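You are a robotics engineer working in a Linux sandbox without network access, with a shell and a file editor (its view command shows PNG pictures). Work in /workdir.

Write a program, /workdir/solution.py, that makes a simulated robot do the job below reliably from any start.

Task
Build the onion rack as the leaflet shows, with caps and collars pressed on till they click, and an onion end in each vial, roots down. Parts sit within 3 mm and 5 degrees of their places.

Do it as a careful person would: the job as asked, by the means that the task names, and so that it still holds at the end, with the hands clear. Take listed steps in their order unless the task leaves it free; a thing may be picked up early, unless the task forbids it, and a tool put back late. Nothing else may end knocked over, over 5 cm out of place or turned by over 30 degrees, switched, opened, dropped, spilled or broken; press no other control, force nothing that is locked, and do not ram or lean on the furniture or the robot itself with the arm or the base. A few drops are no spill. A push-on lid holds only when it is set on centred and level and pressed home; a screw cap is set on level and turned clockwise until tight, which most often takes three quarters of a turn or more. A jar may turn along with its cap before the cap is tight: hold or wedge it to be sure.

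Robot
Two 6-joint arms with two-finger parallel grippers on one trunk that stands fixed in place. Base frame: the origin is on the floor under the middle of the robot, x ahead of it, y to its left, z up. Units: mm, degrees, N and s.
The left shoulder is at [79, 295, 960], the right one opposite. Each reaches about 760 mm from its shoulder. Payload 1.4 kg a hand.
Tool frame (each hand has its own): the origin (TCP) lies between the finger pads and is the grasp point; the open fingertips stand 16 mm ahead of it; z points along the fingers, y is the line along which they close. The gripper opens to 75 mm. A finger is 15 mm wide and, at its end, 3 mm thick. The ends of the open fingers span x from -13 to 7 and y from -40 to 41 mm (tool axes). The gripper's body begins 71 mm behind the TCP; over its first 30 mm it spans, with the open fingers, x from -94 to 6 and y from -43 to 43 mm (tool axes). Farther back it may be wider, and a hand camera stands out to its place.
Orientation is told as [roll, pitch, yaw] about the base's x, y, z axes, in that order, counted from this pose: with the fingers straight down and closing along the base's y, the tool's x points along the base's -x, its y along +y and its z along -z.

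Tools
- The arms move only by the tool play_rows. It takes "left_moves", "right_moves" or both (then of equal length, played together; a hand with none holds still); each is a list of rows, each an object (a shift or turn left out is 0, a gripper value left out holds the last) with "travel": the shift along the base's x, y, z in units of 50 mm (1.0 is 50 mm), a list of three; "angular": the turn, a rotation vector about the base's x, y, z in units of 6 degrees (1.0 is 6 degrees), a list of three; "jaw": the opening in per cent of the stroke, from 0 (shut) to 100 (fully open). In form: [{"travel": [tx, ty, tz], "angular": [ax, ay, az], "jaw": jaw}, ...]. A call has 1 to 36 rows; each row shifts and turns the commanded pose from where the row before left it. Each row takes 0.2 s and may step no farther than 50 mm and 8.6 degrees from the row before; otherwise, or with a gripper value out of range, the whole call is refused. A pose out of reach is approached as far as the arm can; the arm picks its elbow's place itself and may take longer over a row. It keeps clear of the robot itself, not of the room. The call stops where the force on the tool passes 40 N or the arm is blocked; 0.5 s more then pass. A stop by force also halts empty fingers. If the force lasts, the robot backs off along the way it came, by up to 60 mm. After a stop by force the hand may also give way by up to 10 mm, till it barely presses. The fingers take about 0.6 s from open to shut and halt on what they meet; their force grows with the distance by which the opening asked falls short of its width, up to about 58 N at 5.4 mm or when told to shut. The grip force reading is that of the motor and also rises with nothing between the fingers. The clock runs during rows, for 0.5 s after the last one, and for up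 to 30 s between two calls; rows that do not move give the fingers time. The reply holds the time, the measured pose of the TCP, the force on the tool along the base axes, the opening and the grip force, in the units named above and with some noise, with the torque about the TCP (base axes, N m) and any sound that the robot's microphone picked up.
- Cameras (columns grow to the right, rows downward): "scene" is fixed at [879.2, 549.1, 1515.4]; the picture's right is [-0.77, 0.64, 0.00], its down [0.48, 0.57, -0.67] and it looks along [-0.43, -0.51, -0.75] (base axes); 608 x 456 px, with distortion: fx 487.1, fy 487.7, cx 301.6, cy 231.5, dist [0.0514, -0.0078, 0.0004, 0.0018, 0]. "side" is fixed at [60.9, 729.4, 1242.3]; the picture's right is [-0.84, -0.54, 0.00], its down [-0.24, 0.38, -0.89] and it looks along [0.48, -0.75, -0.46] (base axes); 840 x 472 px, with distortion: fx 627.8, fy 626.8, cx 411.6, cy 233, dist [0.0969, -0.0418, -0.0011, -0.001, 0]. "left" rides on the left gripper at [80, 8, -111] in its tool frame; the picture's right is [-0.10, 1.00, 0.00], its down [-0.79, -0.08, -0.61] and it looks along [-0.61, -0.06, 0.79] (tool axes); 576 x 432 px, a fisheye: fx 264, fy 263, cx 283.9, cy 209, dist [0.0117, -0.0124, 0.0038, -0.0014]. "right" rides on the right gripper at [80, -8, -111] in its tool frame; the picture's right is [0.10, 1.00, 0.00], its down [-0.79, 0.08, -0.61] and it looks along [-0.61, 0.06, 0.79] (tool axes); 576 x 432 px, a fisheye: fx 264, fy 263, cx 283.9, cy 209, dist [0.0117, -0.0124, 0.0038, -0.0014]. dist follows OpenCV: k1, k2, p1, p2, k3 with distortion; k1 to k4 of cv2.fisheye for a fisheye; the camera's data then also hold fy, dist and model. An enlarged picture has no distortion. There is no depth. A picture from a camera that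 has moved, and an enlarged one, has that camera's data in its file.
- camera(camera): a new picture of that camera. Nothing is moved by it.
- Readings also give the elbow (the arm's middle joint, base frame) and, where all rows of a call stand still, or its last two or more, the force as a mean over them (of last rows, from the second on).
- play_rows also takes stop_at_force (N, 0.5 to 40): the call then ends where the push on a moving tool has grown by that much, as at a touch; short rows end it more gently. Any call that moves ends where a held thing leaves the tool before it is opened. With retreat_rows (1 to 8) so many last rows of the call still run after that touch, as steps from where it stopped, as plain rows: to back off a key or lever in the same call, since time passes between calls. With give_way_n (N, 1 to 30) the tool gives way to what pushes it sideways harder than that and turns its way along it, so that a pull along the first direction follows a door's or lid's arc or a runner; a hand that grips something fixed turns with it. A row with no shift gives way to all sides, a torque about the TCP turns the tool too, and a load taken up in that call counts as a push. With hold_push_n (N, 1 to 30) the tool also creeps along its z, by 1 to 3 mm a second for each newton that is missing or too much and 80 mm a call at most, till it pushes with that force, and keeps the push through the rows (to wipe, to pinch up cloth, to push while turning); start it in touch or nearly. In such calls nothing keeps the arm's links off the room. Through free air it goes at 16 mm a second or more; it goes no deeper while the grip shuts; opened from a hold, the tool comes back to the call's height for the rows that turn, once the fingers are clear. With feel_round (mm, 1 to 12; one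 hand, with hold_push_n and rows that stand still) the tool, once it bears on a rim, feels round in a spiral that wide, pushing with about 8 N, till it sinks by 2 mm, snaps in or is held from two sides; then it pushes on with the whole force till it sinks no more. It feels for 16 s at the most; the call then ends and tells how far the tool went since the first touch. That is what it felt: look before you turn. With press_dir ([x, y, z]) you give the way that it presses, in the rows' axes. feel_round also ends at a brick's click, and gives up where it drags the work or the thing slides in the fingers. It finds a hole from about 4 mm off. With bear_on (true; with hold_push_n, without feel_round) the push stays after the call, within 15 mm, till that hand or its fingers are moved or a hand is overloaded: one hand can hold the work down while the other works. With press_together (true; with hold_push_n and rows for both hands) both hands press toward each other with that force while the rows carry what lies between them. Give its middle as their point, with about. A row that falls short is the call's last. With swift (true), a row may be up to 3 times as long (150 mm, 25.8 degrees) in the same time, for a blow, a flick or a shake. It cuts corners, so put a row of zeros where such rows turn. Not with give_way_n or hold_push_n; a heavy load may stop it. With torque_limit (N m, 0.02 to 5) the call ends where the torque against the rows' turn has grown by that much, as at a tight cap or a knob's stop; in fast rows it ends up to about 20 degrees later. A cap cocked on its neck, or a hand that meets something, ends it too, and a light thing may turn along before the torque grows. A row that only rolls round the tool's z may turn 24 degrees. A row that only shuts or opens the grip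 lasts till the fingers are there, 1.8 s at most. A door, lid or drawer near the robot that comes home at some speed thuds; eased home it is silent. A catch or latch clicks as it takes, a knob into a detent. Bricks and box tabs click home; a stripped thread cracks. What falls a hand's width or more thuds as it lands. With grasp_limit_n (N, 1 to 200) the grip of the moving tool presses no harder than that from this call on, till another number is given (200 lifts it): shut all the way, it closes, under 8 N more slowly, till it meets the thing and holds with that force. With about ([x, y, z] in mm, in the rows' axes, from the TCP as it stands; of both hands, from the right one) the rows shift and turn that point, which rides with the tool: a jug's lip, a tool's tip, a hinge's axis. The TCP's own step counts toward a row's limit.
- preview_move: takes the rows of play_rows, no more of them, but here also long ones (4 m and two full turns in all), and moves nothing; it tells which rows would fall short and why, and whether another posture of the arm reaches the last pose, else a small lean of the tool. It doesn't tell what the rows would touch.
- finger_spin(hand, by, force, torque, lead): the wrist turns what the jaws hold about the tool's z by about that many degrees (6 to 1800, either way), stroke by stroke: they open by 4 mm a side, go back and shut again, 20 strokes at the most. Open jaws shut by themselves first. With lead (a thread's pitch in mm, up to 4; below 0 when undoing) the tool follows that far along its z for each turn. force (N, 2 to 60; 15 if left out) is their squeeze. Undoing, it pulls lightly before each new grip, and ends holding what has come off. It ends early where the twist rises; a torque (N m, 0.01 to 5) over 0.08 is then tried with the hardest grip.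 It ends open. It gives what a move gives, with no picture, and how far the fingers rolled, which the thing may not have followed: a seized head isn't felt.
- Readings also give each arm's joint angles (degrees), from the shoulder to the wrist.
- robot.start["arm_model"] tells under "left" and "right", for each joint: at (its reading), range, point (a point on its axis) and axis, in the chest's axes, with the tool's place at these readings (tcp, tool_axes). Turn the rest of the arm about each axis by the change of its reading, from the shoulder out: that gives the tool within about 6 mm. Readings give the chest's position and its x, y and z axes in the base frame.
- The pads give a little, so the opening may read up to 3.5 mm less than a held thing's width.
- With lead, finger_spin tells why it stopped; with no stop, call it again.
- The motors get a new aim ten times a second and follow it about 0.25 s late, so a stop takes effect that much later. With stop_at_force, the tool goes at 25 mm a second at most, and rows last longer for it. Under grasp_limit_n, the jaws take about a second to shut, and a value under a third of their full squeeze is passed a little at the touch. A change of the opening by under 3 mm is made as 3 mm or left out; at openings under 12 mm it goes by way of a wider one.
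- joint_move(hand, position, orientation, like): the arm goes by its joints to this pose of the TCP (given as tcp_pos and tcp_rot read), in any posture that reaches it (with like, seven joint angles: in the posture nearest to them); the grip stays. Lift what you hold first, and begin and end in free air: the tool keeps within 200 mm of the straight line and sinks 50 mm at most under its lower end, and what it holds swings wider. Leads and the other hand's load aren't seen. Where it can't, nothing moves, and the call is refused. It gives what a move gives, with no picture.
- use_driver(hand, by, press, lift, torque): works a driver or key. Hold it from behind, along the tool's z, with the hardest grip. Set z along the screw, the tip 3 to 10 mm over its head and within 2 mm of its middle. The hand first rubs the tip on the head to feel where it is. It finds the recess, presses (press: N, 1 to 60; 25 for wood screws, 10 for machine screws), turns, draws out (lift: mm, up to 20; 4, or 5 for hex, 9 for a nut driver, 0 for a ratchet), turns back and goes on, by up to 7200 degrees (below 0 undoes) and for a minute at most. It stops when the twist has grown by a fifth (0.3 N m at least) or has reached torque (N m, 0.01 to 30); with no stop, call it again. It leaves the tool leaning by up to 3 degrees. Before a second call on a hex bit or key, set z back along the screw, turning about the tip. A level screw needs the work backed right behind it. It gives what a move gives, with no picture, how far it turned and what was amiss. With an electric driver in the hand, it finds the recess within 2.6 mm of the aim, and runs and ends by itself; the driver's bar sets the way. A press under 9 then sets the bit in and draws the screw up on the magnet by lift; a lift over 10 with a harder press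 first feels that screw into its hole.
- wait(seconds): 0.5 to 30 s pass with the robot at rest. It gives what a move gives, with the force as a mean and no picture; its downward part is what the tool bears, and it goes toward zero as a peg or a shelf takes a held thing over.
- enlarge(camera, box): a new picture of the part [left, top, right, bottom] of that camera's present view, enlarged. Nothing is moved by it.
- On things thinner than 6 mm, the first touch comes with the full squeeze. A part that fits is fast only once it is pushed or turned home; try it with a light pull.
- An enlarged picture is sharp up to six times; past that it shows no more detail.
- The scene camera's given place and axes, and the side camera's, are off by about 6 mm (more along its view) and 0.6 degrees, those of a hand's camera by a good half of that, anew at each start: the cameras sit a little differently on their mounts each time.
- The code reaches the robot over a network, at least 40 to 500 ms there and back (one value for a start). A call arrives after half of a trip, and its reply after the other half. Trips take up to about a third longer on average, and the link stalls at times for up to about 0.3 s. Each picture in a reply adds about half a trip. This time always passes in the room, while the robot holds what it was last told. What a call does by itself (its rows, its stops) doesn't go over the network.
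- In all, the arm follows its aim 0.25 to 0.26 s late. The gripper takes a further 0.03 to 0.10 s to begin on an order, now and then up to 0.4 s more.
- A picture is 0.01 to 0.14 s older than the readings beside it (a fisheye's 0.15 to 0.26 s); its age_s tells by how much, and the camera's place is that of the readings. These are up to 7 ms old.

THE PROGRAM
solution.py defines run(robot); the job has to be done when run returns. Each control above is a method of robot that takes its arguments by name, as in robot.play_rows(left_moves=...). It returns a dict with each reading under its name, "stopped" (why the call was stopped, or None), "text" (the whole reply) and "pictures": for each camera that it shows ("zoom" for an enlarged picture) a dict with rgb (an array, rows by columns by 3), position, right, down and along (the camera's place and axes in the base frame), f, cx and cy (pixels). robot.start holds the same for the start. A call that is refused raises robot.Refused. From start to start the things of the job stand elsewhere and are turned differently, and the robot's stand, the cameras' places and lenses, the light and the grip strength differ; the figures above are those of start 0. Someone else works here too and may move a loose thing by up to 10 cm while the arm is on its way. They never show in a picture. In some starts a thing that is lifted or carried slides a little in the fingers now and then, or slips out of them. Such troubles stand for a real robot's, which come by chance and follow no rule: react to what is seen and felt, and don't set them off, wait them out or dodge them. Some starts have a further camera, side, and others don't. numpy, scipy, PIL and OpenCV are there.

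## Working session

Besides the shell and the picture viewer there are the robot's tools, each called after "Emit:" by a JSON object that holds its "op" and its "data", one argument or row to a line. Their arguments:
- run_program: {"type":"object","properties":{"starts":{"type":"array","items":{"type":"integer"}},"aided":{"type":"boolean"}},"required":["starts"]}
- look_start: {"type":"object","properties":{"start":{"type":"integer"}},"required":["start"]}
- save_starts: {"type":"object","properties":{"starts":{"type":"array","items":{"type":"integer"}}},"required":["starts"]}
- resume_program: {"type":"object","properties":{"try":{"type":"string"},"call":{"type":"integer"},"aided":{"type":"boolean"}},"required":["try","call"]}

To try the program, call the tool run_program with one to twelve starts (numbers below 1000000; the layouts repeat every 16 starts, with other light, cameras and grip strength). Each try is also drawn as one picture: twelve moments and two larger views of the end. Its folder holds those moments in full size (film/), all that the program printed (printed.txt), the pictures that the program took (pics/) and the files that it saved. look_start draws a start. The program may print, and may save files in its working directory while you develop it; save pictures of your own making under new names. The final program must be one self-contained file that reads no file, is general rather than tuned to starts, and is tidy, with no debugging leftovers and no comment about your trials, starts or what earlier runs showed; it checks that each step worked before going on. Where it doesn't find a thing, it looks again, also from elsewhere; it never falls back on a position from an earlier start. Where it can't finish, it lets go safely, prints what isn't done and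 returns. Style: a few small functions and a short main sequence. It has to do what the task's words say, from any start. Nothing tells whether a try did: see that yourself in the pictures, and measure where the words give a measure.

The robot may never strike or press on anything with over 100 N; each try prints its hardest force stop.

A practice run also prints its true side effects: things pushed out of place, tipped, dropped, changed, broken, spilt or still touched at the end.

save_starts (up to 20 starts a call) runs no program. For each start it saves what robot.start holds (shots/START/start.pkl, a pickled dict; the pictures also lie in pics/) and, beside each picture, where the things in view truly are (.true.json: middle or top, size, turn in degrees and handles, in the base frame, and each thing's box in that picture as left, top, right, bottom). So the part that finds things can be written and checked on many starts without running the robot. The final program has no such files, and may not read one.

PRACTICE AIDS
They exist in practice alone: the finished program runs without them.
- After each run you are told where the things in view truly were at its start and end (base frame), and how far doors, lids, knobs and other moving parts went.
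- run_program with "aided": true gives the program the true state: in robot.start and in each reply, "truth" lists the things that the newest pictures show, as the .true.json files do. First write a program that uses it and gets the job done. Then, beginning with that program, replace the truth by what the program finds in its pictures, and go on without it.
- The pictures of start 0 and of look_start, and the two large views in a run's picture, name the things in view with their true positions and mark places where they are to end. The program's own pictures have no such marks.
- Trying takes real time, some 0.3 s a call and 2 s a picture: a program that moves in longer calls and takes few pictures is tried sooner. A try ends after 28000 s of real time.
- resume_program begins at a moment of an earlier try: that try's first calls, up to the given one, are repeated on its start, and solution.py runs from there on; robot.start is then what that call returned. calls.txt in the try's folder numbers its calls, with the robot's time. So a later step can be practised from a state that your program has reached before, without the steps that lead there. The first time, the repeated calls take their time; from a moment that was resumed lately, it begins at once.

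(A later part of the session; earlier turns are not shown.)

```bash
cd /workdir && cat src/4_arm.py src/5_plan.py
```

```text
# ---------------------------------------------------------------- the arms

UPPER, FORE, WRIST = 264.0, np.array([245.0, 0, 60]), 74.0
TOOL = turn('y', 90) @ shift(44, 0, 166.3)
LIMITS = np.array([[-100, -45, 0, -88, -88, -118], [100, 100, 150, 88, 88, 118]])
# How far each motor trails its command, and each link its motor.
FRICTION = np.array([0.18, 0.62, 0.33, 0.25, 0.34, 0.36])
PLAY = np.array([0.13, 0, 0, 0, 0.07, 0.07])
SAG = np.array([[0, 0.54, 0, 0, 0, 0], [0, 0.46, 0.28, 0, 0, 0], [0, 0.2, 0.12, 1, 0, 0]])
STIFFNESS = np.array([80.0, 80, 80, 10, 10, 10])
FULL_GAP = 75.0
FINGERTIP = np.array([6.0, 1.5, 16.0])
# A finger's corners as (x, distance from its pad, z) in tool axes.
FINGER = np.array([(x, y, z) for x, thick, z in [(6.5, 2.5, 16), (-6.5, 2.5, 16), (7, 6, -10), (-29, 6, -10),
                                                 (7, 23, -52), (-60, 16, -38), (7, 23, -62), (-98, 23, -50)]
                   for y in (0, thick)])


def hand_pieces(gap):
    """The corners of the two fingers and of the gripper's body in tool axes."""
    fingers = [(FINGER + [0, gap / 2, 0]) * [1, side, 1] for side in (-1, 1)]
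    half = max(45, gap / 2 + 25)
    return fingers + [np.array([(x, y, z) for x in (8, -98) for y in np.linspace(-half, half, 7) for z in (-58, -88)])]


def forward(q):
    """The tool's pose, seen from the shoulder's foot, for the joint angles."""
    a, b, c, d, e, f = np.moveaxis(q, -1, 0)
    return (turn('z', a) @ shift(20, 0, 0) @ turn('y', b) @ shift(0, 0, UPPER) @ turn('y', c - 90) @ shift(FORE)
            @ turn('y', d) @ shift(WRIST, 0, 0) @ turn('z', e) @ turn('x', f) @ TOOL)


def inverse(pose):
    """The joint angles for tool poses, or as near as the arm reaches, and how far they are inside its limits."""
    hand = pose @ inv(TOOL)
    a = np.degrees(np.arctan2(hand[..., 1, 3], hand[..., 0, 3]))
    hand = turn('z', -a) @ hand
    pitch = np.arctan2(-hand[..., 2, 0], hand[..., 0, 0])
    e, f = np.degrees([np.arcsin(np.clip(hand[..., 1, 0], -1, 1)), np.arctan2(-hand[..., 1, 2], hand[..., 1, 1])])
    out, up = hand[..., 0, 3] - 20 - WRIST * np.cos(pitch), hand[..., 2, 3] + WRIST * np.sin(pitch)
    fore = norm(FORE)
    beyond = np.maximum(np.hypot(out, up) - (UPPER + fore - 1.5), 0)
    span = np.hypot(out, up) - beyond
    bend = np.degrees(np.arccos(np.clip((span ** 2 - UPPER ** 2 - fore ** 2) / (2 * UPPER * fore), -1, 1)))
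    lean = np.arccos(np.clip((UPPER ** 2 + span ** 2 - fore ** 2) / (2 * UPPER * span), -1, 1))
    b, c = np.degrees(np.arctan2(out, up) - lean), bend + np.degrees(np.arctan2(FORE[2], FORE[0]))
    d = np.degrees(pitch) - (b + c - 90)
    q = np.stack([a, b, c, d, e, f], -1)
    return q, np.minimum(bend - 5 - beyond, np.minimum(q - LIMITS[0], LIMITS[1] - q).min(-1))


def sag(q):
    """How far the links hang below their motors."""
    upper, fore, hand = np.sin(np.radians(np.moveaxis(np.cumsum(q[..., 1:4], -1) - [0, 14, 0], -1, 0)))
    return np.stack([upper, fore, hand], -1) @ SAG


class Arm:
    """One arm with its gripper and camera. Its poses are true ones: the readings, corrected by the calibration."""

    def __init__(self, robot, side):
        self.robot, self.side, self.sign = robot, side, 1 if side == 'left' else -1
        self.reply, self.jaw, self.load, self.clicks, self.mishaps = robot.start, 100.0, None, 0, []
        joints = np.array(self.reply['arm_model'][side]['point']) + self.reply['chest position']
        self.foot = self.shoulder = shift(*joints[0, :2], joints[1, 2])
        self.zero, self.flex, self.offset = np.zeros(6), np.eye(4), twist([0, 0, 0, 0, -1, 0])
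        self.mount = self.given_mount = inv(self.reading) @ View(self.reply['pictures'][side]).pose
        self.q = self.joints(self.reading)
        self.restart()

    @property
    def reading(self):
        roll, pitch, yaw = self.reply[self.side + '_tcp_rot']
        spin = turn('z', yaw) @ turn('y', pitch) @ turn('x', roll) @ turn('y', 180)
        return shift(self.reply[self.side + '_tcp_pos']) @ spin

    @property
    def gap(self):
        return self.reply[self.side + '_finger_gap']

    @property
    def pose(self):
        return self.true(self.q)

    @property
    def held(self):
        """The part in the hand, where it is now."""
        return self.load.moved(self.pose)

    def joints(self, reading):
        return inverse(inv(self.shoulder) @ reading)[0]

    def origin(self, links):
        """Where the arm seems to stand. The readings are offset to make up for the joints' mean error, but this fades
        as the elbow straightens."""
        bend = np.maximum(links[..., 2] - 13.8, 0)
        outward = (turn('z', links[..., 0]) @ turn('y', links[..., 1] + bend / 2))[..., :3, 2]
        share = np.minimum(33 * np.sin(np.radians(bend / 2)) / (np.abs(outward @ self.offset[:3, 3]) + 1e-9), 1)
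        return self.foot @ (np.eye(4) + share[..., None, None] * (self.offset - np.eye(4)))

    def true(self, q):
        links = q + self.zero + sag(q + self.zero)
        return self.origin(links) @ forward(links) @ self.flex

    def solve(self, pose):
        links = np.array([0, 0, 90, 0, 0, 0])
        for _ in range(4):
            links, slack = inverse(inv(self.origin(links)) @ pose @ inv(self.flex))
        return links - sag(links - sag(links)) - self.zero, slack

    def restart(self):
        """Takes the arm to be commanded to where it stands, as it is after a stop."""
        self.aim, self.target, self.lag, self.way = self.reading, self.q, np.zeros(6), np.zeros(6)

    def play(self, path, gap=None, **options):
        """Sends the arm through joint angles, a row each, and tells whether it got through without a stop."""
        rows = []
        self.jaw = self.jaw if gap is None else float(np.clip(100 * gap / FULL_GAP, 0, 100))
        for q in path:
            self.way, self.target = np.clip(self.way + (q - self.target) / 0.06, -1, 1), q
            aim = self.shoulder @ forward(q + self.lag + (FRICTION + PLAY) * self.way)
            step, self.aim = gap_between(self.aim, aim), aim
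            count = int(max(norm(step[:3]) / 48, norm(step[3:]) / 8.3)) + 1
            step = step / count / [50, 50, 50, 6, 6, 6]
            rows += count * [{'travel': step[:3].tolist(), 'angular': step[3:].tolist(), 'jaw': self.jaw}]
        for first in range(0, len(rows), 36):
            self.reply = self.robot.play_rows(**{self.side + '_moves': rows[first:first + 36]}, **options)
            self.clicks += any(word in str(self.reply.get('heard')) for word in ('snap', 'click'))
            motors = self.joints(self.reading)
            self.q = np.clip(self.q, motors - PLAY, motors + PLAY)
            stopped = self.reply['stopped'] or 'short by' in self.reply['text']
            if stopped:
                self.restart()
            if self.load and (self.gap < 3 or 'left the tool' in str(self.reply['stopped'])):
                kind, self.load = self.load.kind, None
                raise Trouble(f'the {kind} slipped out of the fingers')
            if stopped:
                return False
        return True

    def route(self, start, end, pace, straight):
        """Joint angles from one pose to another, about pace mm apart, easing in and out."""
        step = gap_between(start, end)
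        count = int(max(norm(step[:3]), norm(step[3:]) * 5) / pace * 1.5) + 1
        shares = (1 - np.cos(np.linspace(0, np.pi, count + 1)[1:])) / 2
        if straight:
            return self.solve(np.array([displaced(start, share * step) for share in shares]))[0]
        return np.outer(1 - shares, self.solve(start)[0]) + np.outer(shares, self.solve(end)[0])

    def glide(self, pose, pace=40.0, straight=True, **options):
        path = self.route(self.true(self.target), pose, pace, straight)
        return self.play([*path, path[-1], path[-1]], **options)

    def bear(self, steps, point):
        """Goes through steps, each a pose, the force to push with there through a point of the tool, and its rows."""
        path = [self.target]
        for pose, force, rows in steps:
            q = self.solve(pose)[0]
            spots = carry(self.true(q + 0.01 * np.vstack([np.zeros(6), np.eye(6)])), [point])[:, 0]
            torque = np.degrees((spots[1:] - spots[0]) / 0.01 @ force) / 1000
            path += list(np.linspace(path[-1], q + np.degrees(torque / STIFFNESS), rows + 1)[1:])
        return self.play([*path[1:], path[-1]])

    def relax(self):
        """Stops pushing, and stays where the arm is."""
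        rows = int(np.abs(self.target - self.q).max() / 2) + 2
        self.play(np.linspace(self.target, self.q, rows + 1)[1:])

    def rest(self):
        """Learns by how much the arm, hanging free, is off its target."""
        self.lag, self.target = self.lag + self.target - self.q, self.q

    def descend(self, pose, heights):
        """Comes down over a pose through free air by stages, each of which corrects the error of the one before."""
        for height in heights:
            self.rest()
            self.glide(raised(pose, height), 10)

    def view(self, picture):
        """Makes a view of this hand's picture, with the true camera pose and the hand masked."""
        view = View(picture)
        view.q = self.joints(view.pose @ inv(self.given_mount)) + self.q - self.joints(self.reading)
        view.pose = self.true(view.q) @ self.mount
        for piece in hand_pieces(self.gap):
            view.cover(carry(view.pose @ inv(self.mount), piece))
        return view

    def look(self, points=None, margin=12):
        """Takes a wide picture, or an enlarged one round the points."""
        if points is None:
            return self.view(self.robot.camera(camera=self.side)['pictures'][self.side])
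        wide = View(self.robot.start['pictures'][self.side])
        wide.pose = self.pose @ self.mount
        pixels, size = wide.project(points), np.array(wide.rgb.shape[1::-1])
        half = np.clip(np.ptp(pixels, axis=0).max() / 2 + margin, 50, 170)
        centre = np.clip((pixels.min(0) + pixels.max(0)) / 2, half, size - half)
        box = [int(edge) for edge in (*(centre - half), *(centre + half))]
        return self.view(self.robot.enlarge(camera=self.side, box=box)['pictures']['zoom'])

    def find_fingertips(self):
        """Corrects the camera's place on the hand from where it sees the two open fingertips."""
        tips = np.array([(FINGERTIP + [0, self.gap / 2, 0]) * [1, side, 1] for side in (-1, 1)])
        view = self.look(carry(self.pose, tips), 25)
        view.pose = self.given_mount
        bright = ndimage.gaussian_filter(view.rgb.max(2).astype(float), 0.8)
        seen = []
        for u, v in view.project(tips).astype(int):
            half = int(0.085 * view.focal[0])
            left, top = max(u - half, 0), max(v - half, 0)
            patch = bright[top:v + half, left:u + half]
            labels, _ = ndimage.label(patch < np.percentile(patch, [3, 60]) @ [0.6, 0.4])
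            rows, columns = np.nonzero(labels == np.bincount(labels[-1], labels[-1] > 0).argmax())
            seen.append([left + columns[rows <= rows.min() + 0.004 * view.focal[0]].mean(), top + rows.min() - 0.5])
        fit = least_squares(lambda x: (view.project(tips + x) - seen).ravel(), np.zeros(3))
        if np.abs(fit.fun).max() > 0.007 * view.focal[0] or norm(fit.x) > 16:
            return False
        self.mount = shift(-fit.x) @ self.given_mount
        return True

    def calibrate(self, sightings, base):
        """Fits the arm's errors to sightings of the base, each the joint angles and the camera's pose as seen from the
        base. Returns where this arm finds the base, starting from a rough pose."""
        q, seen = (np.array(column) for column in zip(*sightings))
        usual = inverse(np.array([tool_pose([x, self.sign * y, -130], 0, 0) for x in (250, 400) for y in (-250, 50)]))[0]
        spread = np.array([[0.8, 0.4, 0.4, 3, 3, 3], [1.5, 1.5, 1.5, 0.4, 0.4, 0.4], [15, 15, 15, 0.3, 0.3, 1],
                           [60, 60, 0.5, 0.01, 0.01, 15]])

        def adopt(x):
            self.zero, flex, offset, move = x.reshape(4, 6) * spread
            self.flex, self.offset = twist(flex), twist(offset - [0, 0, 0, 0, 1, 0])
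            return displaced(base, move)

        def misfit(x):
            errors = [gap_between(a, b) for a, b in zip(adopt(x) @ seen, self.true(q) @ self.mount)]
            strays = (self.true(usual) - self.shoulder @ forward(usual))[:, :3, 3]
            return np.r_[(errors / np.repeat([1.2, 0.2], 3)).ravel(), strays.ravel() / 4, x]

        return adopt(least_squares(misfit, np.zeros(24), loss='soft_l1').x)


# ---------------------------------------------------------------- planning grasps and ways

Grip = namedtuple('Grip', 'gap force headings holds')
ROUND, SQUARE = np.arange(0, 360, 10)[:, None], np.arange(0, 360, 10).reshape(4, 9)
OBLONG = np.array([[82, 90, 98], [262, 270, 278]])
# Headings in one column are alike by the part's symmetry. A hold is x and z in the part, x and z in the tool, the
# part's width there and what speaks against it. The rail is held by a web between two of its holes.
GRIPS = {
    'post': Grip(42, 60, SQUARE, [(0, 49, 0, 7, 26, 0), (0, 71, 0, 8, 12, 3)]),
    'rail': Grip(50, 60, OBLONG, [(x, 12, *tool, 28.5, cost + abs(x) / 30) for x in (0, -56, 56)
                                  for tool, cost in (((-3, 3.8), 0), ((-2, 8.3), 2))]),
    'cap': Grip(40, 60, ROUND, [(0, 13, 0, 8, 24, 0), (0, 14, 0, 12, 24, 1), (0, 14, -5, 14, 24, 4)]),
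    'vial': Grip(46, 60, ROUND, [(0, 79, 0, 8, 32, 0), (0, 84, 0, 8, 32, 1.5)]),
    'collar': Grip(48, 60, ROUND, [(0, 15, 0, 8, 34, 0), (0, 16, 0, 12, 34, 2)]),
    'onion': Grip(28, 4, ROUND, [(0, 80, 0, z, 11, cost) for z, cost in ((9, 0), (11.5, 0.5), (13, 1), (14, 2))]),
}
PITCHES = np.arange(-120, 121, 3)


def hand_balls(gap):
    """Balls, each (x, y, z, radius) in tool axes, that fill the hand and its camera."""
    balls = [(88, y, -120, 16) for y in (-8, 8)] + [(x, 0, -123, 9) for x in (25, 45, 65)]
    balls += [(x, y, -72, 19) for x in (-84, -57, -31, -5) for y in (-32, 0, 32)]
    balls += [(-43, 0, z, radius) for z, radius in ((-105, 38), (-140, 38), (-190, 52))]
    for z, back, radius in (14.7, 6.5, 1.3), (8, 13, 1.8), (0, 20, 2.5), (-10, 29, 4), (-22, 40, 7), (-44, 85, 13):
        for x in np.linspace(6.5 - radius, radius - back, 3 + int(back / 20)):
            balls += [(x, side * (gap / 2 + radius), z, radius) for side in (-1, 1)]
    return np.array(balls, float)


def room(poses, balls, things):
    """How far each ball, at each pose, is from the table and the things."""
    centres = carry(poses, balls[:, :3])
    distance = centres[..., 2] - TABLE
    for thing in things:
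        distance = np.minimum(distance, thing.distance(centres))
    return distance - balls[:, 3]


@lru_cache
def grasps(kind):
    """The tool poses, in a part's axes, that hold it, and what speaks against each; both as [symmetry, grasp]."""
    grip, poses, costs = GRIPS[kind], [], []
    for x, z, side, depth, width, cost in grip.holds:
        poses.append(tool_pose([x, 0, z], grip.headings[..., None], PITCHES) @ shift(-side, 0, -depth))
        balls = hand_balls(width + 0.5)
        fouled = (Thing(kind, np.eye(4)).distance(carry(poses[-1], balls[:, :3])) < balls[:, 3]).any(-1)
        if kind == 'rail':
            poses[-1][1] = turn('z', 180) @ poses[-1][0]
            fouled[:] = np.abs(PITCHES - 27) > 27
            cost = cost + (np.maximum(PITCHES - 24, 0) / 8) ** 2 + 4 * (grip.headings[..., None] % 90 > 0)
        costs.append(np.where(fouled, np.inf, cost))
    count = len(grip.headings)
    return np.stack(poses, 2).reshape(count, -1, 4, 4), np.stack(costs, 2).reshape(count, -1)


def strain(arm, poses, gap, things):
    """What speaks against tool poses: joints near their limits, a leaning hand, things that are close by or that block
    the camera's view, and a likeness to poses at which something went wrong."""
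    costs = np.full(len(poses), np.inf)
    usable = np.flatnonzero((inverse(inv(arm.foot) @ poses)[1] > -30) & (poses[:, 2, 2] < 0.3))
    q, slack = arm.solve(poses[usable])
    slack = np.minimum(slack, arm.solve(raised(poses[usable], 40))[1] + 6)
    usable, q, slack = (values[slack > 2] for values in (usable, q, slack))
    poses = poses[usable]
    free = room(poses, hand_balls(gap), things)
    eyes, spots = (raised(poses, 25) @ arm.mount)[:, :3, 3], carry(poses, [8 * Z])[:, 0]
    unlike = [(((poses - pose) / [0.3, 0.3, 0.3, 40]) ** 2).sum((1, 2)) for pose in arm.mishaps]
    costs[usable] = (np.where(free.min(-1) > 0.5, 0.5 * np.exp(-np.maximum(free, 0) / 4).sum(-1), np.inf)
                     + 6 * np.exp(-slack / 8) + (q[:, 4] / 50) ** 2 + (q[:, 5] / 70) ** 2
                     + ((poses[:, 2, 0] + 0.25) / 0.5) ** 2 + 10 * np.maximum(poses[:, 2, 2] + 0.3, 0)
                     + 12 * np.any([thing.hides(eyes, spots, 1) for thing in things], 0)
                     + 6 * np.exp(np.negative(unlike)).sum(0))
    return costs


Stop = namedtuple('Stop', 'pose costs')
Move = namedtuple('Move', 'cost arm grasp goal')


def rate(arms, kind, pose, things):
    """A part's pose with what each grasp would cost each arm there."""
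    poses, costs = grasps(kind)
    usable = np.isfinite(costs)
    near = [thing for thing in things if thing.distance(pose[None, :3, 3])[0] < 330]
    rated = {arm: costs.copy() for arm in arms}
    for arm in arms:
        rated[arm][usable] += strain(arm, pose @ poses[usable], GRIPS[kind].gap, near)
    return Stop(pose, rated)


def best_move(kind, start, end):
    """The best arm and grasp to take a part from one stop to another, and the goal turned to suit that grasp."""
    moves = []
    for arm in start.costs:
        first, second = start.costs[arm], end.costs[arm]
        total = first.min(0) + second.min(0)
        k = total.argmin()
        poses = grasps(kind)[0][:, k]
        grasp = poses[first[:, k].argmin()]
        moves.append(Move(total[k], arm, grasp, end.pose @ poses[second[:, k].argmin()] @ inv(grasp)))
    return min(moves, key=lambda move: move.cost)


def free_poses(arms, kind, table, things):
    """Poses just over the table, in easy reach and well clear of everything, at which a part can be put down."""
    cells = grid((150, 800), (-720, 560), 5, TABLE + 4)
    clear = np.min([thing.distance(cells) for thing in things] + [-table.distance(cells) - 10], 0)
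    spots = cells[6:90:3, ::3].reshape(-1, 3) - 4 * Z
    poses = []
    for yaw in {'onion': range(0, 360, 30), 'rail': range(0, 180, 20), 'post': range(0, 90, 30)}.get(kind, [0]):
        points = spots[:, None] + Thing(kind, resting(kind, yaw)).skin
        space = sample(clear, (points - cells[0, 0])[..., 1::-1] / 5).min(1)
        for arm in arms:
            merit = np.minimum(space, 55) - 0.1 * np.abs(norm(spots[:, :2] - arm.foot[:2, 3], axis=1) - 380)
            merit[space < 12] = -np.inf
            for _ in range(3):
                if np.isfinite(merit.max()):
                    spot = spots[merit.argmax()]
                    poses.append(shift(spot + 3 * Z) @ resting(kind, yaw))
                    merit[norm(spots - spot, axis=1) < 70] = -np.inf
    return poses


def bulk(arm):
    """Balls in tool axes that fill the hand, as wide as it is or will be, and its load."""
    balls = hand_balls(max(arm.gap, arm.jaw * FULL_GAP / 100))
    return np.vstack([balls, np.pad(arm.load.skin, ((0, 0), (0, 1)))]) if arm.load else balls


def travel(arm, pose, things):
    """Takes the hand, with its load, up, over the things and down to a pose."""
    balls, start = bulk(arm), arm.true(arm.target)

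    def way(height, straight, paces):
        above = [raised(end, max(0, height - room(end, balls, []).min())) for end in (start, pose)]
        legs = zip((start, *above), (*above, pose), paces, (True, straight, True))
        return np.clip(np.vstack([arm.route(*leg) for leg in legs]), *LIMITS)

    def shortfall(path):
        poses = arm.true(path)
        free = room(poses, balls, things).min(1)
        wanted = [free[end] + 0.25 * norm(poses[:, :2, 3] - poses[end, :2, 3], axis=1) for end in (0, -1)]
        jump = np.abs(np.diff(path, axis=0)).max()
        return max(0, (np.minimum(np.minimum(*wanted), 20) - free).max() - 1) + 100 * (jump > 8)

    best = (np.inf,)
    for height, straight in product(range(100, 300, 20), (False, True)):
        best = min(best, (shortfall(way(height, straight, (8, 8, 8))), height, straight))
        if best[0] == 0:
            break
    path = way(*best[1:], (25, 40, 25))
    if not arm.play([*path, path[-1], path[-1]]) and norm(gap_between(arm.pose, pose)) > 25:
        raise Trouble(f'the {arm.side} arm was stopped on its way')
    arm.rest()


def park(arm, things):
    pose = tool_pose([270, arm.sign * 380, 1000], 0, 0)
    if norm(gap_between(arm.pose, pose)) > 30:
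        travel(arm, pose, things)
```

```bash
cd /workdir && cat src/6_find.py src/7_survey.py
```

```text
# ---------------------------------------------------------------- finding things

# How high the rail lies on its riser, and an onion in its cradle.
STANDS = {'rail': 12, 'onion': 13.5}


def colours(view):
    """Redness, greenness and brightness of each pixel, as logarithms relative to the table top."""
    if not hasattr(view, 'colours'):
        r, g, b = np.moveaxis(np.log(cv2.GaussianBlur(view.rgb.astype(np.float32), (0, 0), 1.0) + 6), 2, 0)
        channels = np.dstack([r - b, g - (r + b) / 2, (r + g + b) / 3])
        pixels = view.project(grid((400, 620), (-420, 350), 10, TABLE))
        values = sample(channels, pixels)[view.shows(pixels)]
        view.colours = channels - np.median(values[values[:, 2] >= np.percentile(values[:, 2], 40)], axis=0)
    return view.colours


def spot_base(view, height):
    """A first idea of the base's pose: the best place for a slate-coloured rectangle with lighter surroundings."""
    points = grid((200, 800), (-450, 400), 5, height + 22)
    pixels = view.project(points)
    red, _, bright = np.moveaxis(sample(colours(view), pixels), 2, 0)
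    slate = (((red < -0.2) & (bright < -0.3)) - 0.4) * view.shows(pixels)
    best = (-np.inf,)
    for yaw in range(0, 180, 5):
        distance = Thing('base', turn('z', yaw)).distance(grid((-190, 191), (-190, 191), 5, 14))
        merit = cv2.filter2D(slate, -1, (distance <= 0) - 0.7 * (distance > 10) * (distance < 30), borderType=0)
        best = max(best, (merit.max(), yaw, *points.reshape(-1, 3)[merit.argmax()]))
    return shift(*best[2:4], height) @ turn('z', best[1])


def fit_base(view, guesses, parts=()):
    """The share of the base's edges that a picture confirms, and the base's pose, from the best of the guesses. The
    parts are those on it, in its axes."""
    fits = []
    for pose in guesses:
        rack = [Thing('base', pose), *(part.moved(pose) for part in parts)]
        for spread, reach, turns in ([15] * 3 + [4] * 3, 45, range(-9, 10, 3)), *[([6] * 3 + [2] * 3, 10, [0])] * 2:
            share = refit(view, rack, (), shift(rack[0].middle), spread, reach, turns)
        fits.append((share, rack[0].pose))
        if share > 0.85:
            break
    return max(fits, key=lambda fit: fit[0])


def unexplained(view, known):
    """Where a picture shows neither the hand nor a known thing."""
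    free = 1 - view.blind
    for thing in known:
        paint(free, view.project(thing.skin), 0, 3)
    return free


def nearness(view, points):
    return np.clip(2 - norm(points - view.eye, axis=-1) / 330, 0, 1)


def likeness(view, kind):
    """How much each pixel has a kind's colour, from 0 to 1."""
    red, green, bright = np.moveaxis(colours(view), 2, 0)
    if kind == 'table':
        return 1.0 * (red > -0.04) * (bright > -0.8)
    if kind in ('collar', 'onion'):
        return np.clip((green - 0.06) / 0.35, 0, 1)
    return np.clip(red / 0.15 - 1.3, 0, 1) * ((green < -0.01) == (kind == 'cap'))


def vote(views, kind, points, known):
    """For points in space, the share of the views in which they have a kind's colour."""
    votes = weights = 0
    for view in views:
        pixels = view.project(points)
        weight = sample(unexplained(view, known), pixels, outside=0) * nearness(view, points)
        votes, weights = votes + weight * sample(likeness(view, kind), pixels), weights + weight
    return votes / (weights + 0.15)


def colour_maps(views, kind, poses, known, cells):
    """For each pose over the origin, how well such a part on each cell fits the views' colours."""
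    heights = (np.arange(6, 84, 15) if kind == 'post' else np.arange(5, 24, 6.5))[:, None, None, None] * Z
    votes = vote(views, kind, cells + heights, known)
    half = 4 * int(np.abs(Thing(kind, poses[0]).skin[:, :2]).max() / 4 + 5)
    window = grid((-half, half + 1), (-half, half + 1), 4, 0) + heights
    for pose in poses:
        distance = Thing(kind, pose).distance(window)
        inside = np.clip(0.3 - distance / 3, 0, 1)
        if kind == 'onion':
            inside *= np.interp(carry(inv(pose), window)[..., 2], [30, 105], [-0.3, 1])
        around = (distance > 7) & (distance < 15) & inside.any(axis=(1, 2), keepdims=True)
        kernels = inside / np.abs(inside).sum() - around / around.sum()
        yield sum(cv2.filter2D(layer, -1, kernel, borderType=0) for layer, kernel in zip(votes, kernels) if kernel.any())


def edge_merit(view, poses, edges, free, blur, strong):
    """For each pose, the share of the edges that the view shows at all, and the share that it confirms."""
    points, directions = carry(poses, edges[0]), edges[1] @ np.swapaxes(poses[..., :3, :3], -1, -2)
    pixels, across = view.edge_pixels(points.reshape(-1, 3), directions.reshape(-1, 3))
    shown = sample(free, pixels, outside=0)
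    confirmed = shown * np.clip(contrast(view.slopes(blur), pixels, across) / strong, -1, 1)
    return np.array([shown, confirmed]).reshape(2, len(poses), -1).mean(2)


def edge_maps(views, kind, poses, known, cells):
    """For each pose over the origin, how well such a round part on each cell fits the views' edges."""
    edges = [column[::6] for column in Thing('can', np.eye(4), SHAPES[kind]).edges([300, 0, 300])]
    for pose in poses:
        votes = weights = 0
        for view in views:
            near = nearness(view, cells) * view.shows(view.project(cells + 20 * Z))
            shares = np.zeros((2, *near.shape))
            if near.any():
                places = shift(cells[near > 0]) @ pose
                ex, ey, _ = (inv(places) @ view.pose[:, 3])[:, :3].T
                places = places @ turn('z', np.degrees(np.arctan2(ey, ex)))
                shares[:, near > 0] = edge_merit(view, places, edges, unexplained(view, known), 1.3, 0.25)
            shares = ndimage.maximum_filter(shares, (1, 2, 2))
            votes, weights = votes + near * shares[1], weights + near * shares[0]
        yield votes / (weights + 0.7)


def candidates(views, kind, known, table, stands):
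    """Parts of a kind at the poses that the views speak for, each with its merit, the best first."""
    low, high = table.skin.min(0) + 12, table.skin.max(0) - 12
    cells = grid((low[0], high[0]), (low[1], high[1]), 4, TABLE)
    on_stand = np.all([stand.distance(cells + Z) > 0 for stand in stands], 0) != bool(stands)
    yaws = {'rail': range(0, 180, 3), 'onion': range(0, 360, 5)}.get(kind, [0])
    poses = [raised(resting(kind, yaw), height) for height in sorted({0, STANDS.get(kind, 0)}) for yaw in yaws]
    maps = np.array(list((edge_maps if kind == 'vial' else colour_maps)(views, kind, poses, known, cells)))
    if kind in STANDS:
        maps[:len(yaws)] *= ~on_stand
        maps[len(yaws):] *= on_stand
    merit, best = maps.max(0), maps.argmax(0)
    merit *= np.min([thing.distance(cells + 14 * Z) for thing in known], 0) > 6
    peaks = np.argwhere((merit == ndimage.maximum_filter(merit, 9)) & (merit > 0.1))
    found = [(merit[i, j], Thing(kind, shift(cells[i, j]) @ poses[best[i, j]])) for i, j in peaks]
    return sorted(found, key=lambda candidate: -candidate[0])


def yaws_of(part):
    """The turns at which to look for a part. A post's colours tell nothing about its turn."""
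    return range(-45, 45, 9) if part.kind == 'post' else [0]


def confirm(views, part, others):
    """Fits a part in the views that show it best, and gives the share of its edges that they confirm."""
    def worth(view):
        points = part.skin
        shown = view.shows(view.project(points)) & ~np.any([other.hides(view.eye, points, 0) for other in others], 0)
        return shown.mean() ** 3 / norm(part.middle - view.eye)

    yaw = 0.01 if part.kind in ('cap', 'vial', 'collar') else 3
    fits = [align(view, [part], shift(part.middle), [4, 4, 0.3, 0.01, 0.01, yaw], 7, others, yaws_of(part))
            for view in sorted(views, key=worth)[-3:]]
    middle = np.median([part.moved(move).middle for move, _ in fits], axis=0)
    part.pose = max(fits, key=lambda fit: fit[1])[0] @ part.pose
    part.pose = shift(middle - part.middle) @ part.pose
    return np.mean([share for _, share in fits])


def find_parts(views, kind, count, known, table, stands):
    """Up to so many loose parts of a kind."""
    rated = [(merit * confirm(views, part, known), part)
             for merit, part in candidates(views, kind, known, table, stands)[:count + 3]]
    parts = []
    for merit, part in sorted(rated, key=lambda candidate: -candidate[0]):
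        if merit > 0.16 and all(other.distance(part.skin).min() > -2 for other in parts):
            parts.append(part)
    return parts[:count]


def stands_under(part):
    """The riser under the rail, or an onion's share of the cradle with its two forks."""
    if part.kind == 'rail':
        return [Thing('stand', level(part.pose), [(130, 35, 0, 0, 4)])]
    pose = level(part.pose @ turn('y', -90))
    forks = [Thing('fork', pose @ shift(x, 0, 0), [(2, 11, 0, 0, 22)]) for x in (33, 98)]
    return [Thing('stand', pose @ shift(66, 0, 0), [(72, 30, 0, 0, 5)]), *forks]


def find_leaflet(views):
    """The leaning leaflet, by the edges of its board."""
    poses = np.array([shift(x, y, TABLE) @ turn('z', yaw) @ turn('y', 28)
                      for x in range(600, 860, 8) for y in range(-300, 200, 8) for yaw in range(-12, 13, 3)])
    corners = [(0, -212, 300), (0, -212, 0), (0, 212, 0), (0, 212, 300)]
    edges = joined(segment(corners[i - 1], corners[i], 35) for i in range(4))
    merit = sum(edge_merit(view, poses, edges, 1 - view.blind, 2, 0.5)[1] for view in views)
    return Thing('leaflet', poses[merit.argmax()])


def find_table(views, known):
    """A column through that part of the table top which is in reach: the rectangle that has the table's colour."""
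    cells = grid((170, 830), (-720, 560), 5, TABLE)
    top = vote(views, 'table', cells, known) > 0.5
    labels = ndimage.label(ndimage.binary_opening(top, iterations=2))[0]
    top = labels == np.bincount(labels.ravel(), top.ravel() * (labels.ravel() > 0)).argmax()
    xs, ys = cells[top.sum(1) > 60, 0, 0], cells[0, top.sum(0) > 25, 1]
    if not len(xs) or not len(ys):
        raise Trouble('the table is not to be seen')
    centre = (xs[0] + 830) / 2, (ys[0] + ys[-1]) / 2, TABLE
    return Thing('table', shift(centre), [((830 - xs[0]) / 2, (ys[-1] - ys[0]) / 2, 0, -100, 100)])


# ---------------------------------------------------------------- surveying the bench

class Bench:
    """The arms, and what is known of the table, the rack so far, the loose parts and the fixtures round them. After a
    mishap, the focus is the spot that needs another look."""

    def __init__(self, robot):
        self.arms = [Arm(robot, side) for side in ('left', 'right')]
        self.table, self.focus, self.rack, self.loose = None, None, [], []
        self.fixtures = [Thing('platform', shift(0, 0, 700), [(165, 440, 0, 0, 150)])]

    def things(self, *but):
        return [thing for thing in self.rack + self.loose + self.fixtures if thing not in but]

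    def seat(self, kind, x):
        return self.rack[0].pose @ shift(x, 0, SEATS[kind].height)

    def vacant(self, kind):
        """The places along the base where a kind of part is still missing."""
        taken = [part.pose for part in self.rack if part.kind == kind]
        return [x for x in SEATS[kind].places if all(norm((pose - self.seat(kind, x))[:2, 3]) > 20 for pose in taken)]

    def set_rack(self, pose):
        """Takes the base, with all that is on it, to stand level at a pose."""
        motion = level(pose) @ inv(self.rack[0].pose)
        self.rack = [part.moved(motion) for part in self.rack]

    def make_room(self, arm):
        for other in self.arms:
            if other is not arm:
                park(other, self.things())


def viewpoint(arm, target, heading, pitch, height, aside):
    """A pose with the tool at the height from which the camera sees the target well above the fingers, or as near to
    that as the arm reaches."""
    pose = tool_pose([0, 0, height], heading, pitch)
    eye, sight = (pose @ arm.mount)[:3, 3], pose[:3, :3] @ [-0.3, aside, 0.95]
    pose = shift(target - eye - sight * (target[2] - eye[2]) / sight[2]) @ pose
    inward = (arm.foot[:3, 3] - pose[:3, 3]) * [1, 1, 0]
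    poses = shift(np.outer(np.linspace(0, 0.4, 101), inward)) @ pose
    return poses[np.minimum(arm.solve(poses)[1], 10).argmax()]


def lookouts(arm):
    """Poses from which an arm's camera overlooks the table."""
    return [tool_pose([x, arm.sign * y, z], arm.sign * heading, pitch) for x, y, z, heading, pitch in
            [(420, 70, 970, -10, 18), (470, 310, 980, -5, 22), (350, 350, 950, 0, 0), (350, 130, 950, 0, 0)]]


def lookouts_on(arm, centre):
    """Poses from which an arm's camera sees a point on the table, in postures that differ widely, one of them with the
    elbow nearly straight."""
    way = (centre - arm.foot[:3, 3]) * [1, 1, 0]
    bearing = np.degrees(np.arctan2(way[1], way[0]))
    poses = [viewpoint(arm, centre, bearing + arm.sign * swing, pitch, TABLE + height, arm.sign * aside) for
             swing, pitch, height, aside in [(-30, 10, 160, 0.2), (-25, 35, 160, -0.2), (0, 25, 230, 0),
                                             (45, 35, 160, 0.2), (45, 5, 170, -0.2)]]
    poses.insert(3, viewpoint(arm, centre + 0.3 * way, bearing, max(-3, (norm(way) - 490) / 6), TABLE + 170, 0))
    return [pose for pose in poses if arm.solve(pose)[1] > 3]


def calibrate(arm, base):
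    """Calibrates an arm on the base, whose pose the first arm finds. Returns that pose and the views taken."""
    views, sightings, tips_found, seen = [], [], False, base
    poses = lookouts(arm)
    while poses:
        arm.glide(poses.pop(0), straight=False)
        tips_found = tips_found or arm.find_fingertips()
        views.append(arm.look())
        guesses = [seen] if sightings else (spot_base(views[-1], TABLE + off) for off in (0, 18, -18, 36, -36))
        share, pose = fit_base(views[-1], guesses)
        if share < 0.75:
            continue
        if not sightings:
            seen = level(pose)
            poses += lookouts_on(arm, seen[:3, 3])
        sightings.append((views[-1].q, inv(pose) @ views[-1].pose))
        seen = arm.calibrate(sightings, level(seen))
    if len(sightings) < 3 or not tips_found:
        raise Trouble(f'the {arm.side} arm could not calibrate itself on the base')
    base = level(seen) if base is None else base
    if base[:3, 0] @ seen[:3, 0] < 0:
        seen = seen @ turn('z', 180)
    arm.foot = base @ inv(seen) @ arm.shoulder
    for view in views:
        view.pose = arm.true(view.q) @ arm.mount
    return base, views


def take_stock(bench, views):
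    """Finds the parts that are neither on the rack nor in a hand."""
    known = bench.rack + [thing for thing in bench.fixtures if thing.kind == 'leaflet']
    stands = [thing for thing in bench.fixtures if thing.kind == 'stand']
    bench.loose = []
    for kind in 'rail', 'post', 'cap', 'collar', 'onion', 'vial':
        count = len(bench.vacant(kind)) - sum(arm.load.kind == kind for arm in bench.arms if arm.load)
        if count:
            bench.loose += find_parts(views, kind, count, known + bench.loose, bench.table, stands)
    if not stands:
        bench.fixtures += [stand for part in bench.loose if part.kind in STANDS for stand in stands_under(part)]


def survey(bench):
    """Calibrates the arms and finds everything on the table."""
    base, views = None, []
    for arm in bench.arms:
        bench.make_room(arm)
        base, taken = calibrate(arm, base)
        views += taken
    bench.rack = [Thing('base', base)]
    leaflet = find_leaflet(views)
    bench.table = find_table(views, [*bench.rack, leaflet])
    wall = Thing('wall', shift(500, bench.table.skin[:, 1].min() - 110, TABLE), [(600, 100, 0, 0, 600)])
    bench.fixtures += [leaflet, wall]
    take_stock(bench, views)


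def tour(bench, arm, poses):
    """The views from those of the poses that the hand can get to, if need be a little higher."""
    bench.make_room(arm)
    for pose in poses:
        higher = shift(np.outer(np.arange(0, 120, 20), Z)) @ pose
        clear = (room(higher, bulk(arm), bench.things()).min(1) > 30) & (arm.solve(higher)[1] > 0)
        if clear.any():
            with suppress(Trouble):
                travel(arm, higher[clear.argmax()], bench.things())
                view = arm.look()
                if arm.load:
                    view.cover(arm.held.skin)
                else:
                    arm.jaw = 100.0
                yield view


def find_rack(bench, views):
    """Finds the base, with all that is on it, where it was or anywhere else."""
    base, *parts = bench.rack
    parts, fits = [part.moved(inv(base.pose)) for part in parts], []
    for view in sorted(views, key=lambda view: -view.shows(view.project(base.skin)).mean())[:4]:
        spotted = spot_base(view, TABLE)
        spotted = spotted @ turn('z', 180 * (spotted[:3, 0] @ base.pose[:3, 0] < 0))
        fits.append(fit_base(view, [base.pose, spotted], parts))
    share, pose = max(fits, key=lambda fit: fit[0])
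    if share > 0.55:
        bench.set_rack(pose)


def look_again(bench, kind):
    """Surveys the table anew, and its focus most of all. A part of the kind may have slid into its place unseen."""
    views, spot, bench.focus = [], np.r_[bench.focus, TABLE], None
    for arm in bench.arms:
        views += tour(bench, arm, lookouts(arm) + (lookouts_on(arm, spot) if arm.sign * spot[1] > -100 else []))
    if not views:
        raise Trouble('the hands cannot get to where they see the table')
    find_rack(bench, views)
    for x in bench.vacant(kind) if SEATS[kind].free else []:
        part = Thing(kind, bench.seat(kind, x))
        if confirm(views, part, bench.rack) > 0.65 and norm((part.pose - bench.seat(kind, x))[:3, 3]) < 7:
            bench.rack.append(Thing(kind, bench.seat(kind, x)))
    take_stock(bench, views)
```

```bash
cd /workdir && cat src/8_handle.py src/9_job.py
```

```text
# ---------------------------------------------------------------- handling parts

SEEN = 0.4  # the share of its edges by which a thing counts as seen


def look_round(arm, things, margin=12):
    return arm.look(None if things[0].kind == 'rail' else np.vstack([thing.skin for thing in things]), margin)


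def lift(arm, height):
    arm.glide(raised(arm.pose, height), 10)
    arm.rest()


def attainable(arm, pose, things):
    return arm.solve(pose)[1] > -2 and room(pose, hand_balls(arm.gap), things).min() > -4


def line_up(bench, arm, part, grasp):
    """Brings the open fingers down round a loose part, and looks at it twice on the way."""
    others = bench.things(part)
    yaw = 0.01 if GRIPS[part.kind].headings is ROUND and tilt_of(part.pose) < 45 else 4
    flat = part.kind in STANDS and room(part.pose @ grasp, hand_balls(0), []).min() < 4
    travel(arm, raised(part.pose @ grasp, 45), bench.things())
    for heights, reach, turns in ([22], 16, yaws_of(part)), ([9, -3 * flat], 3, [0]):
        view = look_round(arm, [part], 8 + 1.5 * reach)
        if refit(view, [part], others, shift(part.middle), [6, 6, 2, 0.3, 0.3, yaw], reach, turns, SEEN) < SEEN:
            raise Trouble(f'the {part.kind} is not where it was seen')
        if not attainable(arm, raised(part.pose @ grasp, 2), others):
            raise Trouble(f'the {part.kind} cannot be gripped as planned')
        arm.descend(part.pose @ grasp, heights)


def pick(bench, arm, part, grasp):
    """Grips a loose part and lifts it."""
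    grip = GRIPS[part.kind]
    bench.make_room(arm)
    arm.jaw = 100 * grip.gap / FULL_GAP
    line_up(bench, arm, part, grasp)
    error = gap_between(np.eye(4), inv(arm.pose) @ part.pose @ grasp)
    arm.play([arm.target] * 6, gap=0, grasp_limit_n=grip.force)
    if all(abs(arm.gap + 1.5 - hold[4]) > 3.5 for hold in grip.holds):
        arm.play([arm.target] * 2, gap=grip.gap)
        lift(arm, 35)
        raise Trouble(f'the fingers did not close properly on the {part.kind}')
    arm.load = Thing(part.kind, twist(error * [1, 0, 1, 0, 1, 0]) @ inv(grasp))
    bench.loose.remove(part)
    lift(arm, 30)


def release(arm):
    arm.relax()
    kind, arm.load = arm.load.kind, None
    arm.play([arm.target] * 2, gap=GRIPS[kind].gap)
    lift(arm, 35)


def look_at_load(arm, view, others):
    """Corrects the load's pose in the hand from a picture, and tells whether it is seen. It turns most easily about
    the line of the grip."""
    tool = view.pose @ inv(arm.mount)
    part, pivot = arm.load.moved(tool), tool @ shift(0, 0, 8) @ turn('x', 90)
    swing = 35 if part.kind == 'rail' else 20
    share = refit(view, [part], others, pivot, [3, 3, 1, 1, 1, 2], 7, range(-swing, swing + 1, 5), SEEN)
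    arm.load.pose = inv(tool) @ part.pose
    return share >= SEEN


def tool_for(arm, goal, height=0, aside=(0, 0, 0), spin=(0, 0, 0)):
    """The tool's pose that has the load's foot at a height over its goal, moved aside and turned about that foot."""
    return displaced(raised(goal, height), np.r_[aside, spin]) @ inv(arm.load.pose)


def set_down(bench, arm, goal):
    """Puts the load down on the table, under a pose just over it."""
    travel(arm, tool_for(arm, goal, 25), bench.things())
    look_at_load(arm, look_round(arm, [arm.held]), bench.things())
    arm.descend(tool_for(arm, goal), [10, 3])
    arm.rest()
    arm.bear([(tool_for(arm, goal, -3), -1 * Z, 4)], np.zeros(3))
    bench.loose.append(Thing(arm.load.kind, raised(goal, -3)))
    release(arm)


def put_away(bench, arm):
    """Puts the load down wherever that is easiest."""
    kind, grip = arm.load.kind, GRIPS[arm.load.kind]
    poses = np.reshape(free_poses([arm], kind, bench.table, bench.things()), (-1, 1, 4, 4))
    poses = (poses @ turn('z', grip.headings[:, 0] - grip.headings[0, 0])).reshape(-1, 4, 4)
    costs = strain(arm, raised(poses, 3) @ inv(arm.load.pose), grip.gap, bench.things()) if len(poses) else []
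    if not np.isfinite(costs).any():
        raise Trouble(f'there is no room to put the {kind} down')
    bench.make_room(arm)
    set_down(bench, arm, poses[costs.argmin()])


def sight(bench, arm, goal, reach):
    """Corrects what is known of the load and of the rack by a look at both. Returns where the goal, which is given in
    the base's axes, then lies."""
    kind, seat = arm.load.kind, SEATS[arm.load.kind]
    mouth = Thing('mouth', raised(bench.rack[0].pose @ goal, seat.mouth), [(28, 28, 0, -10, 0)])
    view = look_round(arm, [arm.held, mouth])
    if not look_at_load(arm, view, bench.rack):
        raise Trouble(f'the {kind} is not in the hand as it was gripped')
    if kind == 'onion':
        view = look_round(arm, [mouth])
    if refit(view, bench.rack, [arm.held], shift(mouth.pose[:3, 3]), [4, 4, 3, 0.5, 0.5, 1], reach, least=SEEN) < SEEN:
        raise Trouble('the rack is not where it was seen')
    place = bench.rack[0].pose @ goal
    if not attainable(arm, tool_for(arm, place, max(0, seat.free - 3)), bench.things()):
        raise Trouble(f'the {kind} cannot be put in as it now sits in the hand')
    return place


def height_over(arm, goal):
    """How far the load's highest end is over its goal."""
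    return (arm.held.skin - Thing(arm.load.kind, goal).skin)[:, 2].max()


def way_in(arm, goal, attempt):
    """The level direction in which the load's foot is drawn into its hole, or zeros if it is to go straight down."""
    if arm.load.kind in ('rail', 'cap', 'onion'):
        return np.zeros(3)
    way = turn('z', (0, 0, 40, -40)[attempt])[:3, :3] @ (arm.foot - goal)[:3, 3] * [1, 1, 0]
    if arm.load.kind == 'post':
        way = max((goal[:3, :3] @ [a, b, 0] for a in (-1, 1) for b in (-1, 1)), key=way.dot) * [1, 1, 0]
    return way / norm(way)


def slanted(arm, goal, way, height):
    """The tool's pose that has the load's foot at a height, a little short of its hole, with its leading edge dipped."""
    return tool_for(arm, goal, height, -7 * way, 8 * np.cross(Z, way))


def enter(arm, goal, way):
    """Lowers the load's foot into the mouth of its hole. A dipped edge is drawn against the hole's wall first."""
    seat = SEATS[arm.load.kind]
    start = slanted(arm, goal, way, seat.mouth)
    arm.descend(start, [9, 4.5])
    arm.rest()
    if way.any():
        steps = [(start, -2 * Z, 4), (raised(shift(7 * way) @ start, -1), 2 * way - 2.5 * Z, 6),
                 (tool_for(arm, goal, seat.mouth - 3), 1.5 * way - 2.5 * Z, 5)]
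    else:
        steps = [(raised(start, -3), 0 * Z, 3)]
    arm.bear(steps + [(tool_for(arm, goal, max(0, seat.mouth - 12)), -2 * Z, 4)], arm.load.pose[:3, 3])
    return height_over(arm, goal) < seat.entered


def sink(arm, goal):
    """Lowers a part that has entered its hole, and rocks it about the hole's mouth if it catches."""
    seat = SEATS[arm.load.kind]
    mouth = shift(goal[:3, 3] + (seat.mouth - 6) * Z)
    for rock in 0, 2, 3.5:
        steps, height = [], height_over(arm, goal)
        if rock:
            for angle in np.arange(20) * 40:
                cone = twist(np.r_[0, 0, 0, min(1, angle / 360) * rock * turn('z', angle)[:3, 0]])
                steps.append((mouth @ cone @ inv(mouth) @ tool_for(arm, goal, height - 3), -2.5 * Z, 1))
        elif height > seat.drop + 25:
            steps.append((tool_for(arm, goal, seat.drop + 14), 0 * Z, 10))
        push = 0 if seat.drop else -2
        arm.bear(steps + [(tool_for(arm, goal, seat.drop + 2), push * Z, 5)], arm.load.pose[:3, 3])
        if height_over(arm, goal) < seat.free:
            return True
    return False


def press(arm, goal):
    """Presses the load home, harder and harder until it clicks."""
    foot, pose = arm.load.pose[:3, 3], arm.pose
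    for force in 12, 19, 26, 32:
        if arm.clicks or not arm.bear([(pose, -force * Z, 4), (pose, -force * Z, 2)], foot):
            break
    arm.bear([(pose, -2 * Z, 5)], foot)
    return arm.clicks > 0


def check_seat(bench, arm, part):
    """Looks at a part that has been put in. Counts it to the rack or, if it stands proud, to the loose parts."""
    place = inv(bench.rack[0].pose) @ part.pose
    for spread, reach in ([0.5, 0.5, 4, 2, 2, 0.5], 8), ([3, 3, 8, 5, 5, 2], 20):
        view = look_round(arm, [part])
        refit(view, bench.rack, [part], shift(part.middle), [3, 3, 2, 0.5, 0.5, 1], 5, least=SEEN)
        part.pose = bench.rack[0].pose @ place
        seen = Thing(part.kind, part.pose)
        share = refit(view, [seen], bench.rack, shift(part.pose[:3, 3]), spread, reach)
        if share > 0.55 and abs(seen.middle[2] - part.middle[2]) < (6 if part.kind == 'onion' else 3):
            return bench.rack.append(part)
        lift(arm, 20)
    if share < 0.65:
        raise Trouble(f'the {part.kind} is not to be seen in its place')
    bench.loose.append(seen)


def insert(bench, arm, goal):
    """Sets the load into its place on the rack and lets go of it."""
    kind, seat, place = arm.load.kind, SEATS[arm.load.kind], goal
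    goal = inv(bench.rack[0].pose) @ goal
    arm.clicks = 0
    travel(arm, slanted(arm, place, way_in(arm, place, 0), seat.hover), bench.things())
    for attempt in range(4):
        way = way_in(arm, place, attempt)
        if attempt:
            arm.glide(slanted(arm, place, way, seat.hover), 10)
        place = sight(bench, arm, goal, 10)
        arm.descend(slanted(arm, place, way, seat.mouth), [(seat.hover - seat.mouth) / 2 + 1])
        place = sight(bench, arm, goal, 4)
        if (enter(arm, place, way) or arm.clicks) and (sink if seat.free else press)(arm, place):
            release(arm)
            part = Thing(kind, place)
            return check_seat(bench, arm, part) if seat.free else bench.rack.append(part)
        arm.relax()
        lift(arm, seat.mouth + 16 - height_over(arm, place))
    raise Trouble(f'the {kind} does not go into its place')


# ---------------------------------------------------------------- the job

DETOUR = 8
QUARTERS = [(450, 250), (450, -300), (620, -200), (620, 150)]


def plan(bench, kind):
    """The easiest next move for a loose part of a kind: the part, the move, and whether it ends on the rack. If no
    grasp suits both where the part lies and where it belongs, it is first put down elsewhere."""
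    arms, things, drop = bench.arms, bench.things(), SEATS[kind].drop
    starts = {part: rate(arms, kind, part.pose, bench.things(part)) for part in bench.loose if part.kind == kind}
    if not starts:
        raise Trouble(f'no loose {kind} is to be seen')
    ends = [rate(arms, kind, raised(bench.seat(kind, x), drop), things) for x in bench.vacant(kind)]
    options = []
    for (part, start), end in product(starts.items(), ends):
        move = best_move(kind, start, end)
        options.append((move.cost, part, move._replace(goal=raised(move.goal, -drop)), True))
    if min(option[0] for option in options) > 3 * DETOUR:
        for pose in free_poses(arms, kind, bench.table, things):
            stop = rate(arms, kind, pose, things)
            onward = min(best_move(kind, stop, end).cost for end in ends)
            for part, start in starts.items():
                move = best_move(kind, start, stop)
                options.append((move.cost + onward + DETOUR, part, move, False))
    cost, *choice = min(options, key=lambda option: option[0])
    if not np.isfinite(cost):
        raise Trouble(f'no hand can take the next {kind} to its place')
    return choice


def advance(bench, kind):
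    """Makes the next move with a part of a kind, and remembers the tool's pose if that goes wrong."""
    bench.set_rack(bench.rack[0].pose)
    part, move, final = plan(bench, kind)
    pose = part.pose @ move.grasp
    try:
        pick(bench, move.arm, part, move.grasp)
        pose = move.goal @ move.grasp
        (insert if final else set_down)(bench, move.arm, move.goal)
    except Trouble:
        move.arm.mishaps.append(pose)
        bench.focus = pose[:2, 3]
        raise


def empty_hands(bench):
    for arm in bench.arms:
        if arm.load:
            put_away(bench, arm)


def install(bench, kind):
    """Puts all parts of a kind onto the rack. After each mishap it looks round again."""
    for attempt in range(6 + 3 * len(SEATS[kind].places)):
        try:
            if bench.focus is not None:
                look_again(bench, kind)
                empty_hands(bench)
            if bench.vacant(kind):
                advance(bench, kind)
            if not bench.vacant(kind):
                return
        except Trouble as trouble:
            print(f'Looking again: {trouble}.')
            if bench.focus is None:
                bench.focus = QUARTERS[attempt % 4]
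    raise Trouble(f'not every {kind} could be put in')


def run(robot):
    bench = Bench(robot)
    try:
        survey(bench)
        for kind in SEATS:
            install(bench, kind)
        print('The rack is built.')
    except (Trouble, robot.Refused) as trouble:
        missing = [f'{len(bench.vacant(kind))} x {kind}' for kind in SEATS if bench.vacant(kind)]
        print(f'Not done, because {trouble}. Still to be put in: {", ".join(missing)}.')
        with suppress(Trouble, robot.Refused):
            empty_hands(bench)
    for arm in bench.arms:
        with suppress(Trouble, robot.Refused):
            park(arm, bench.things())
```

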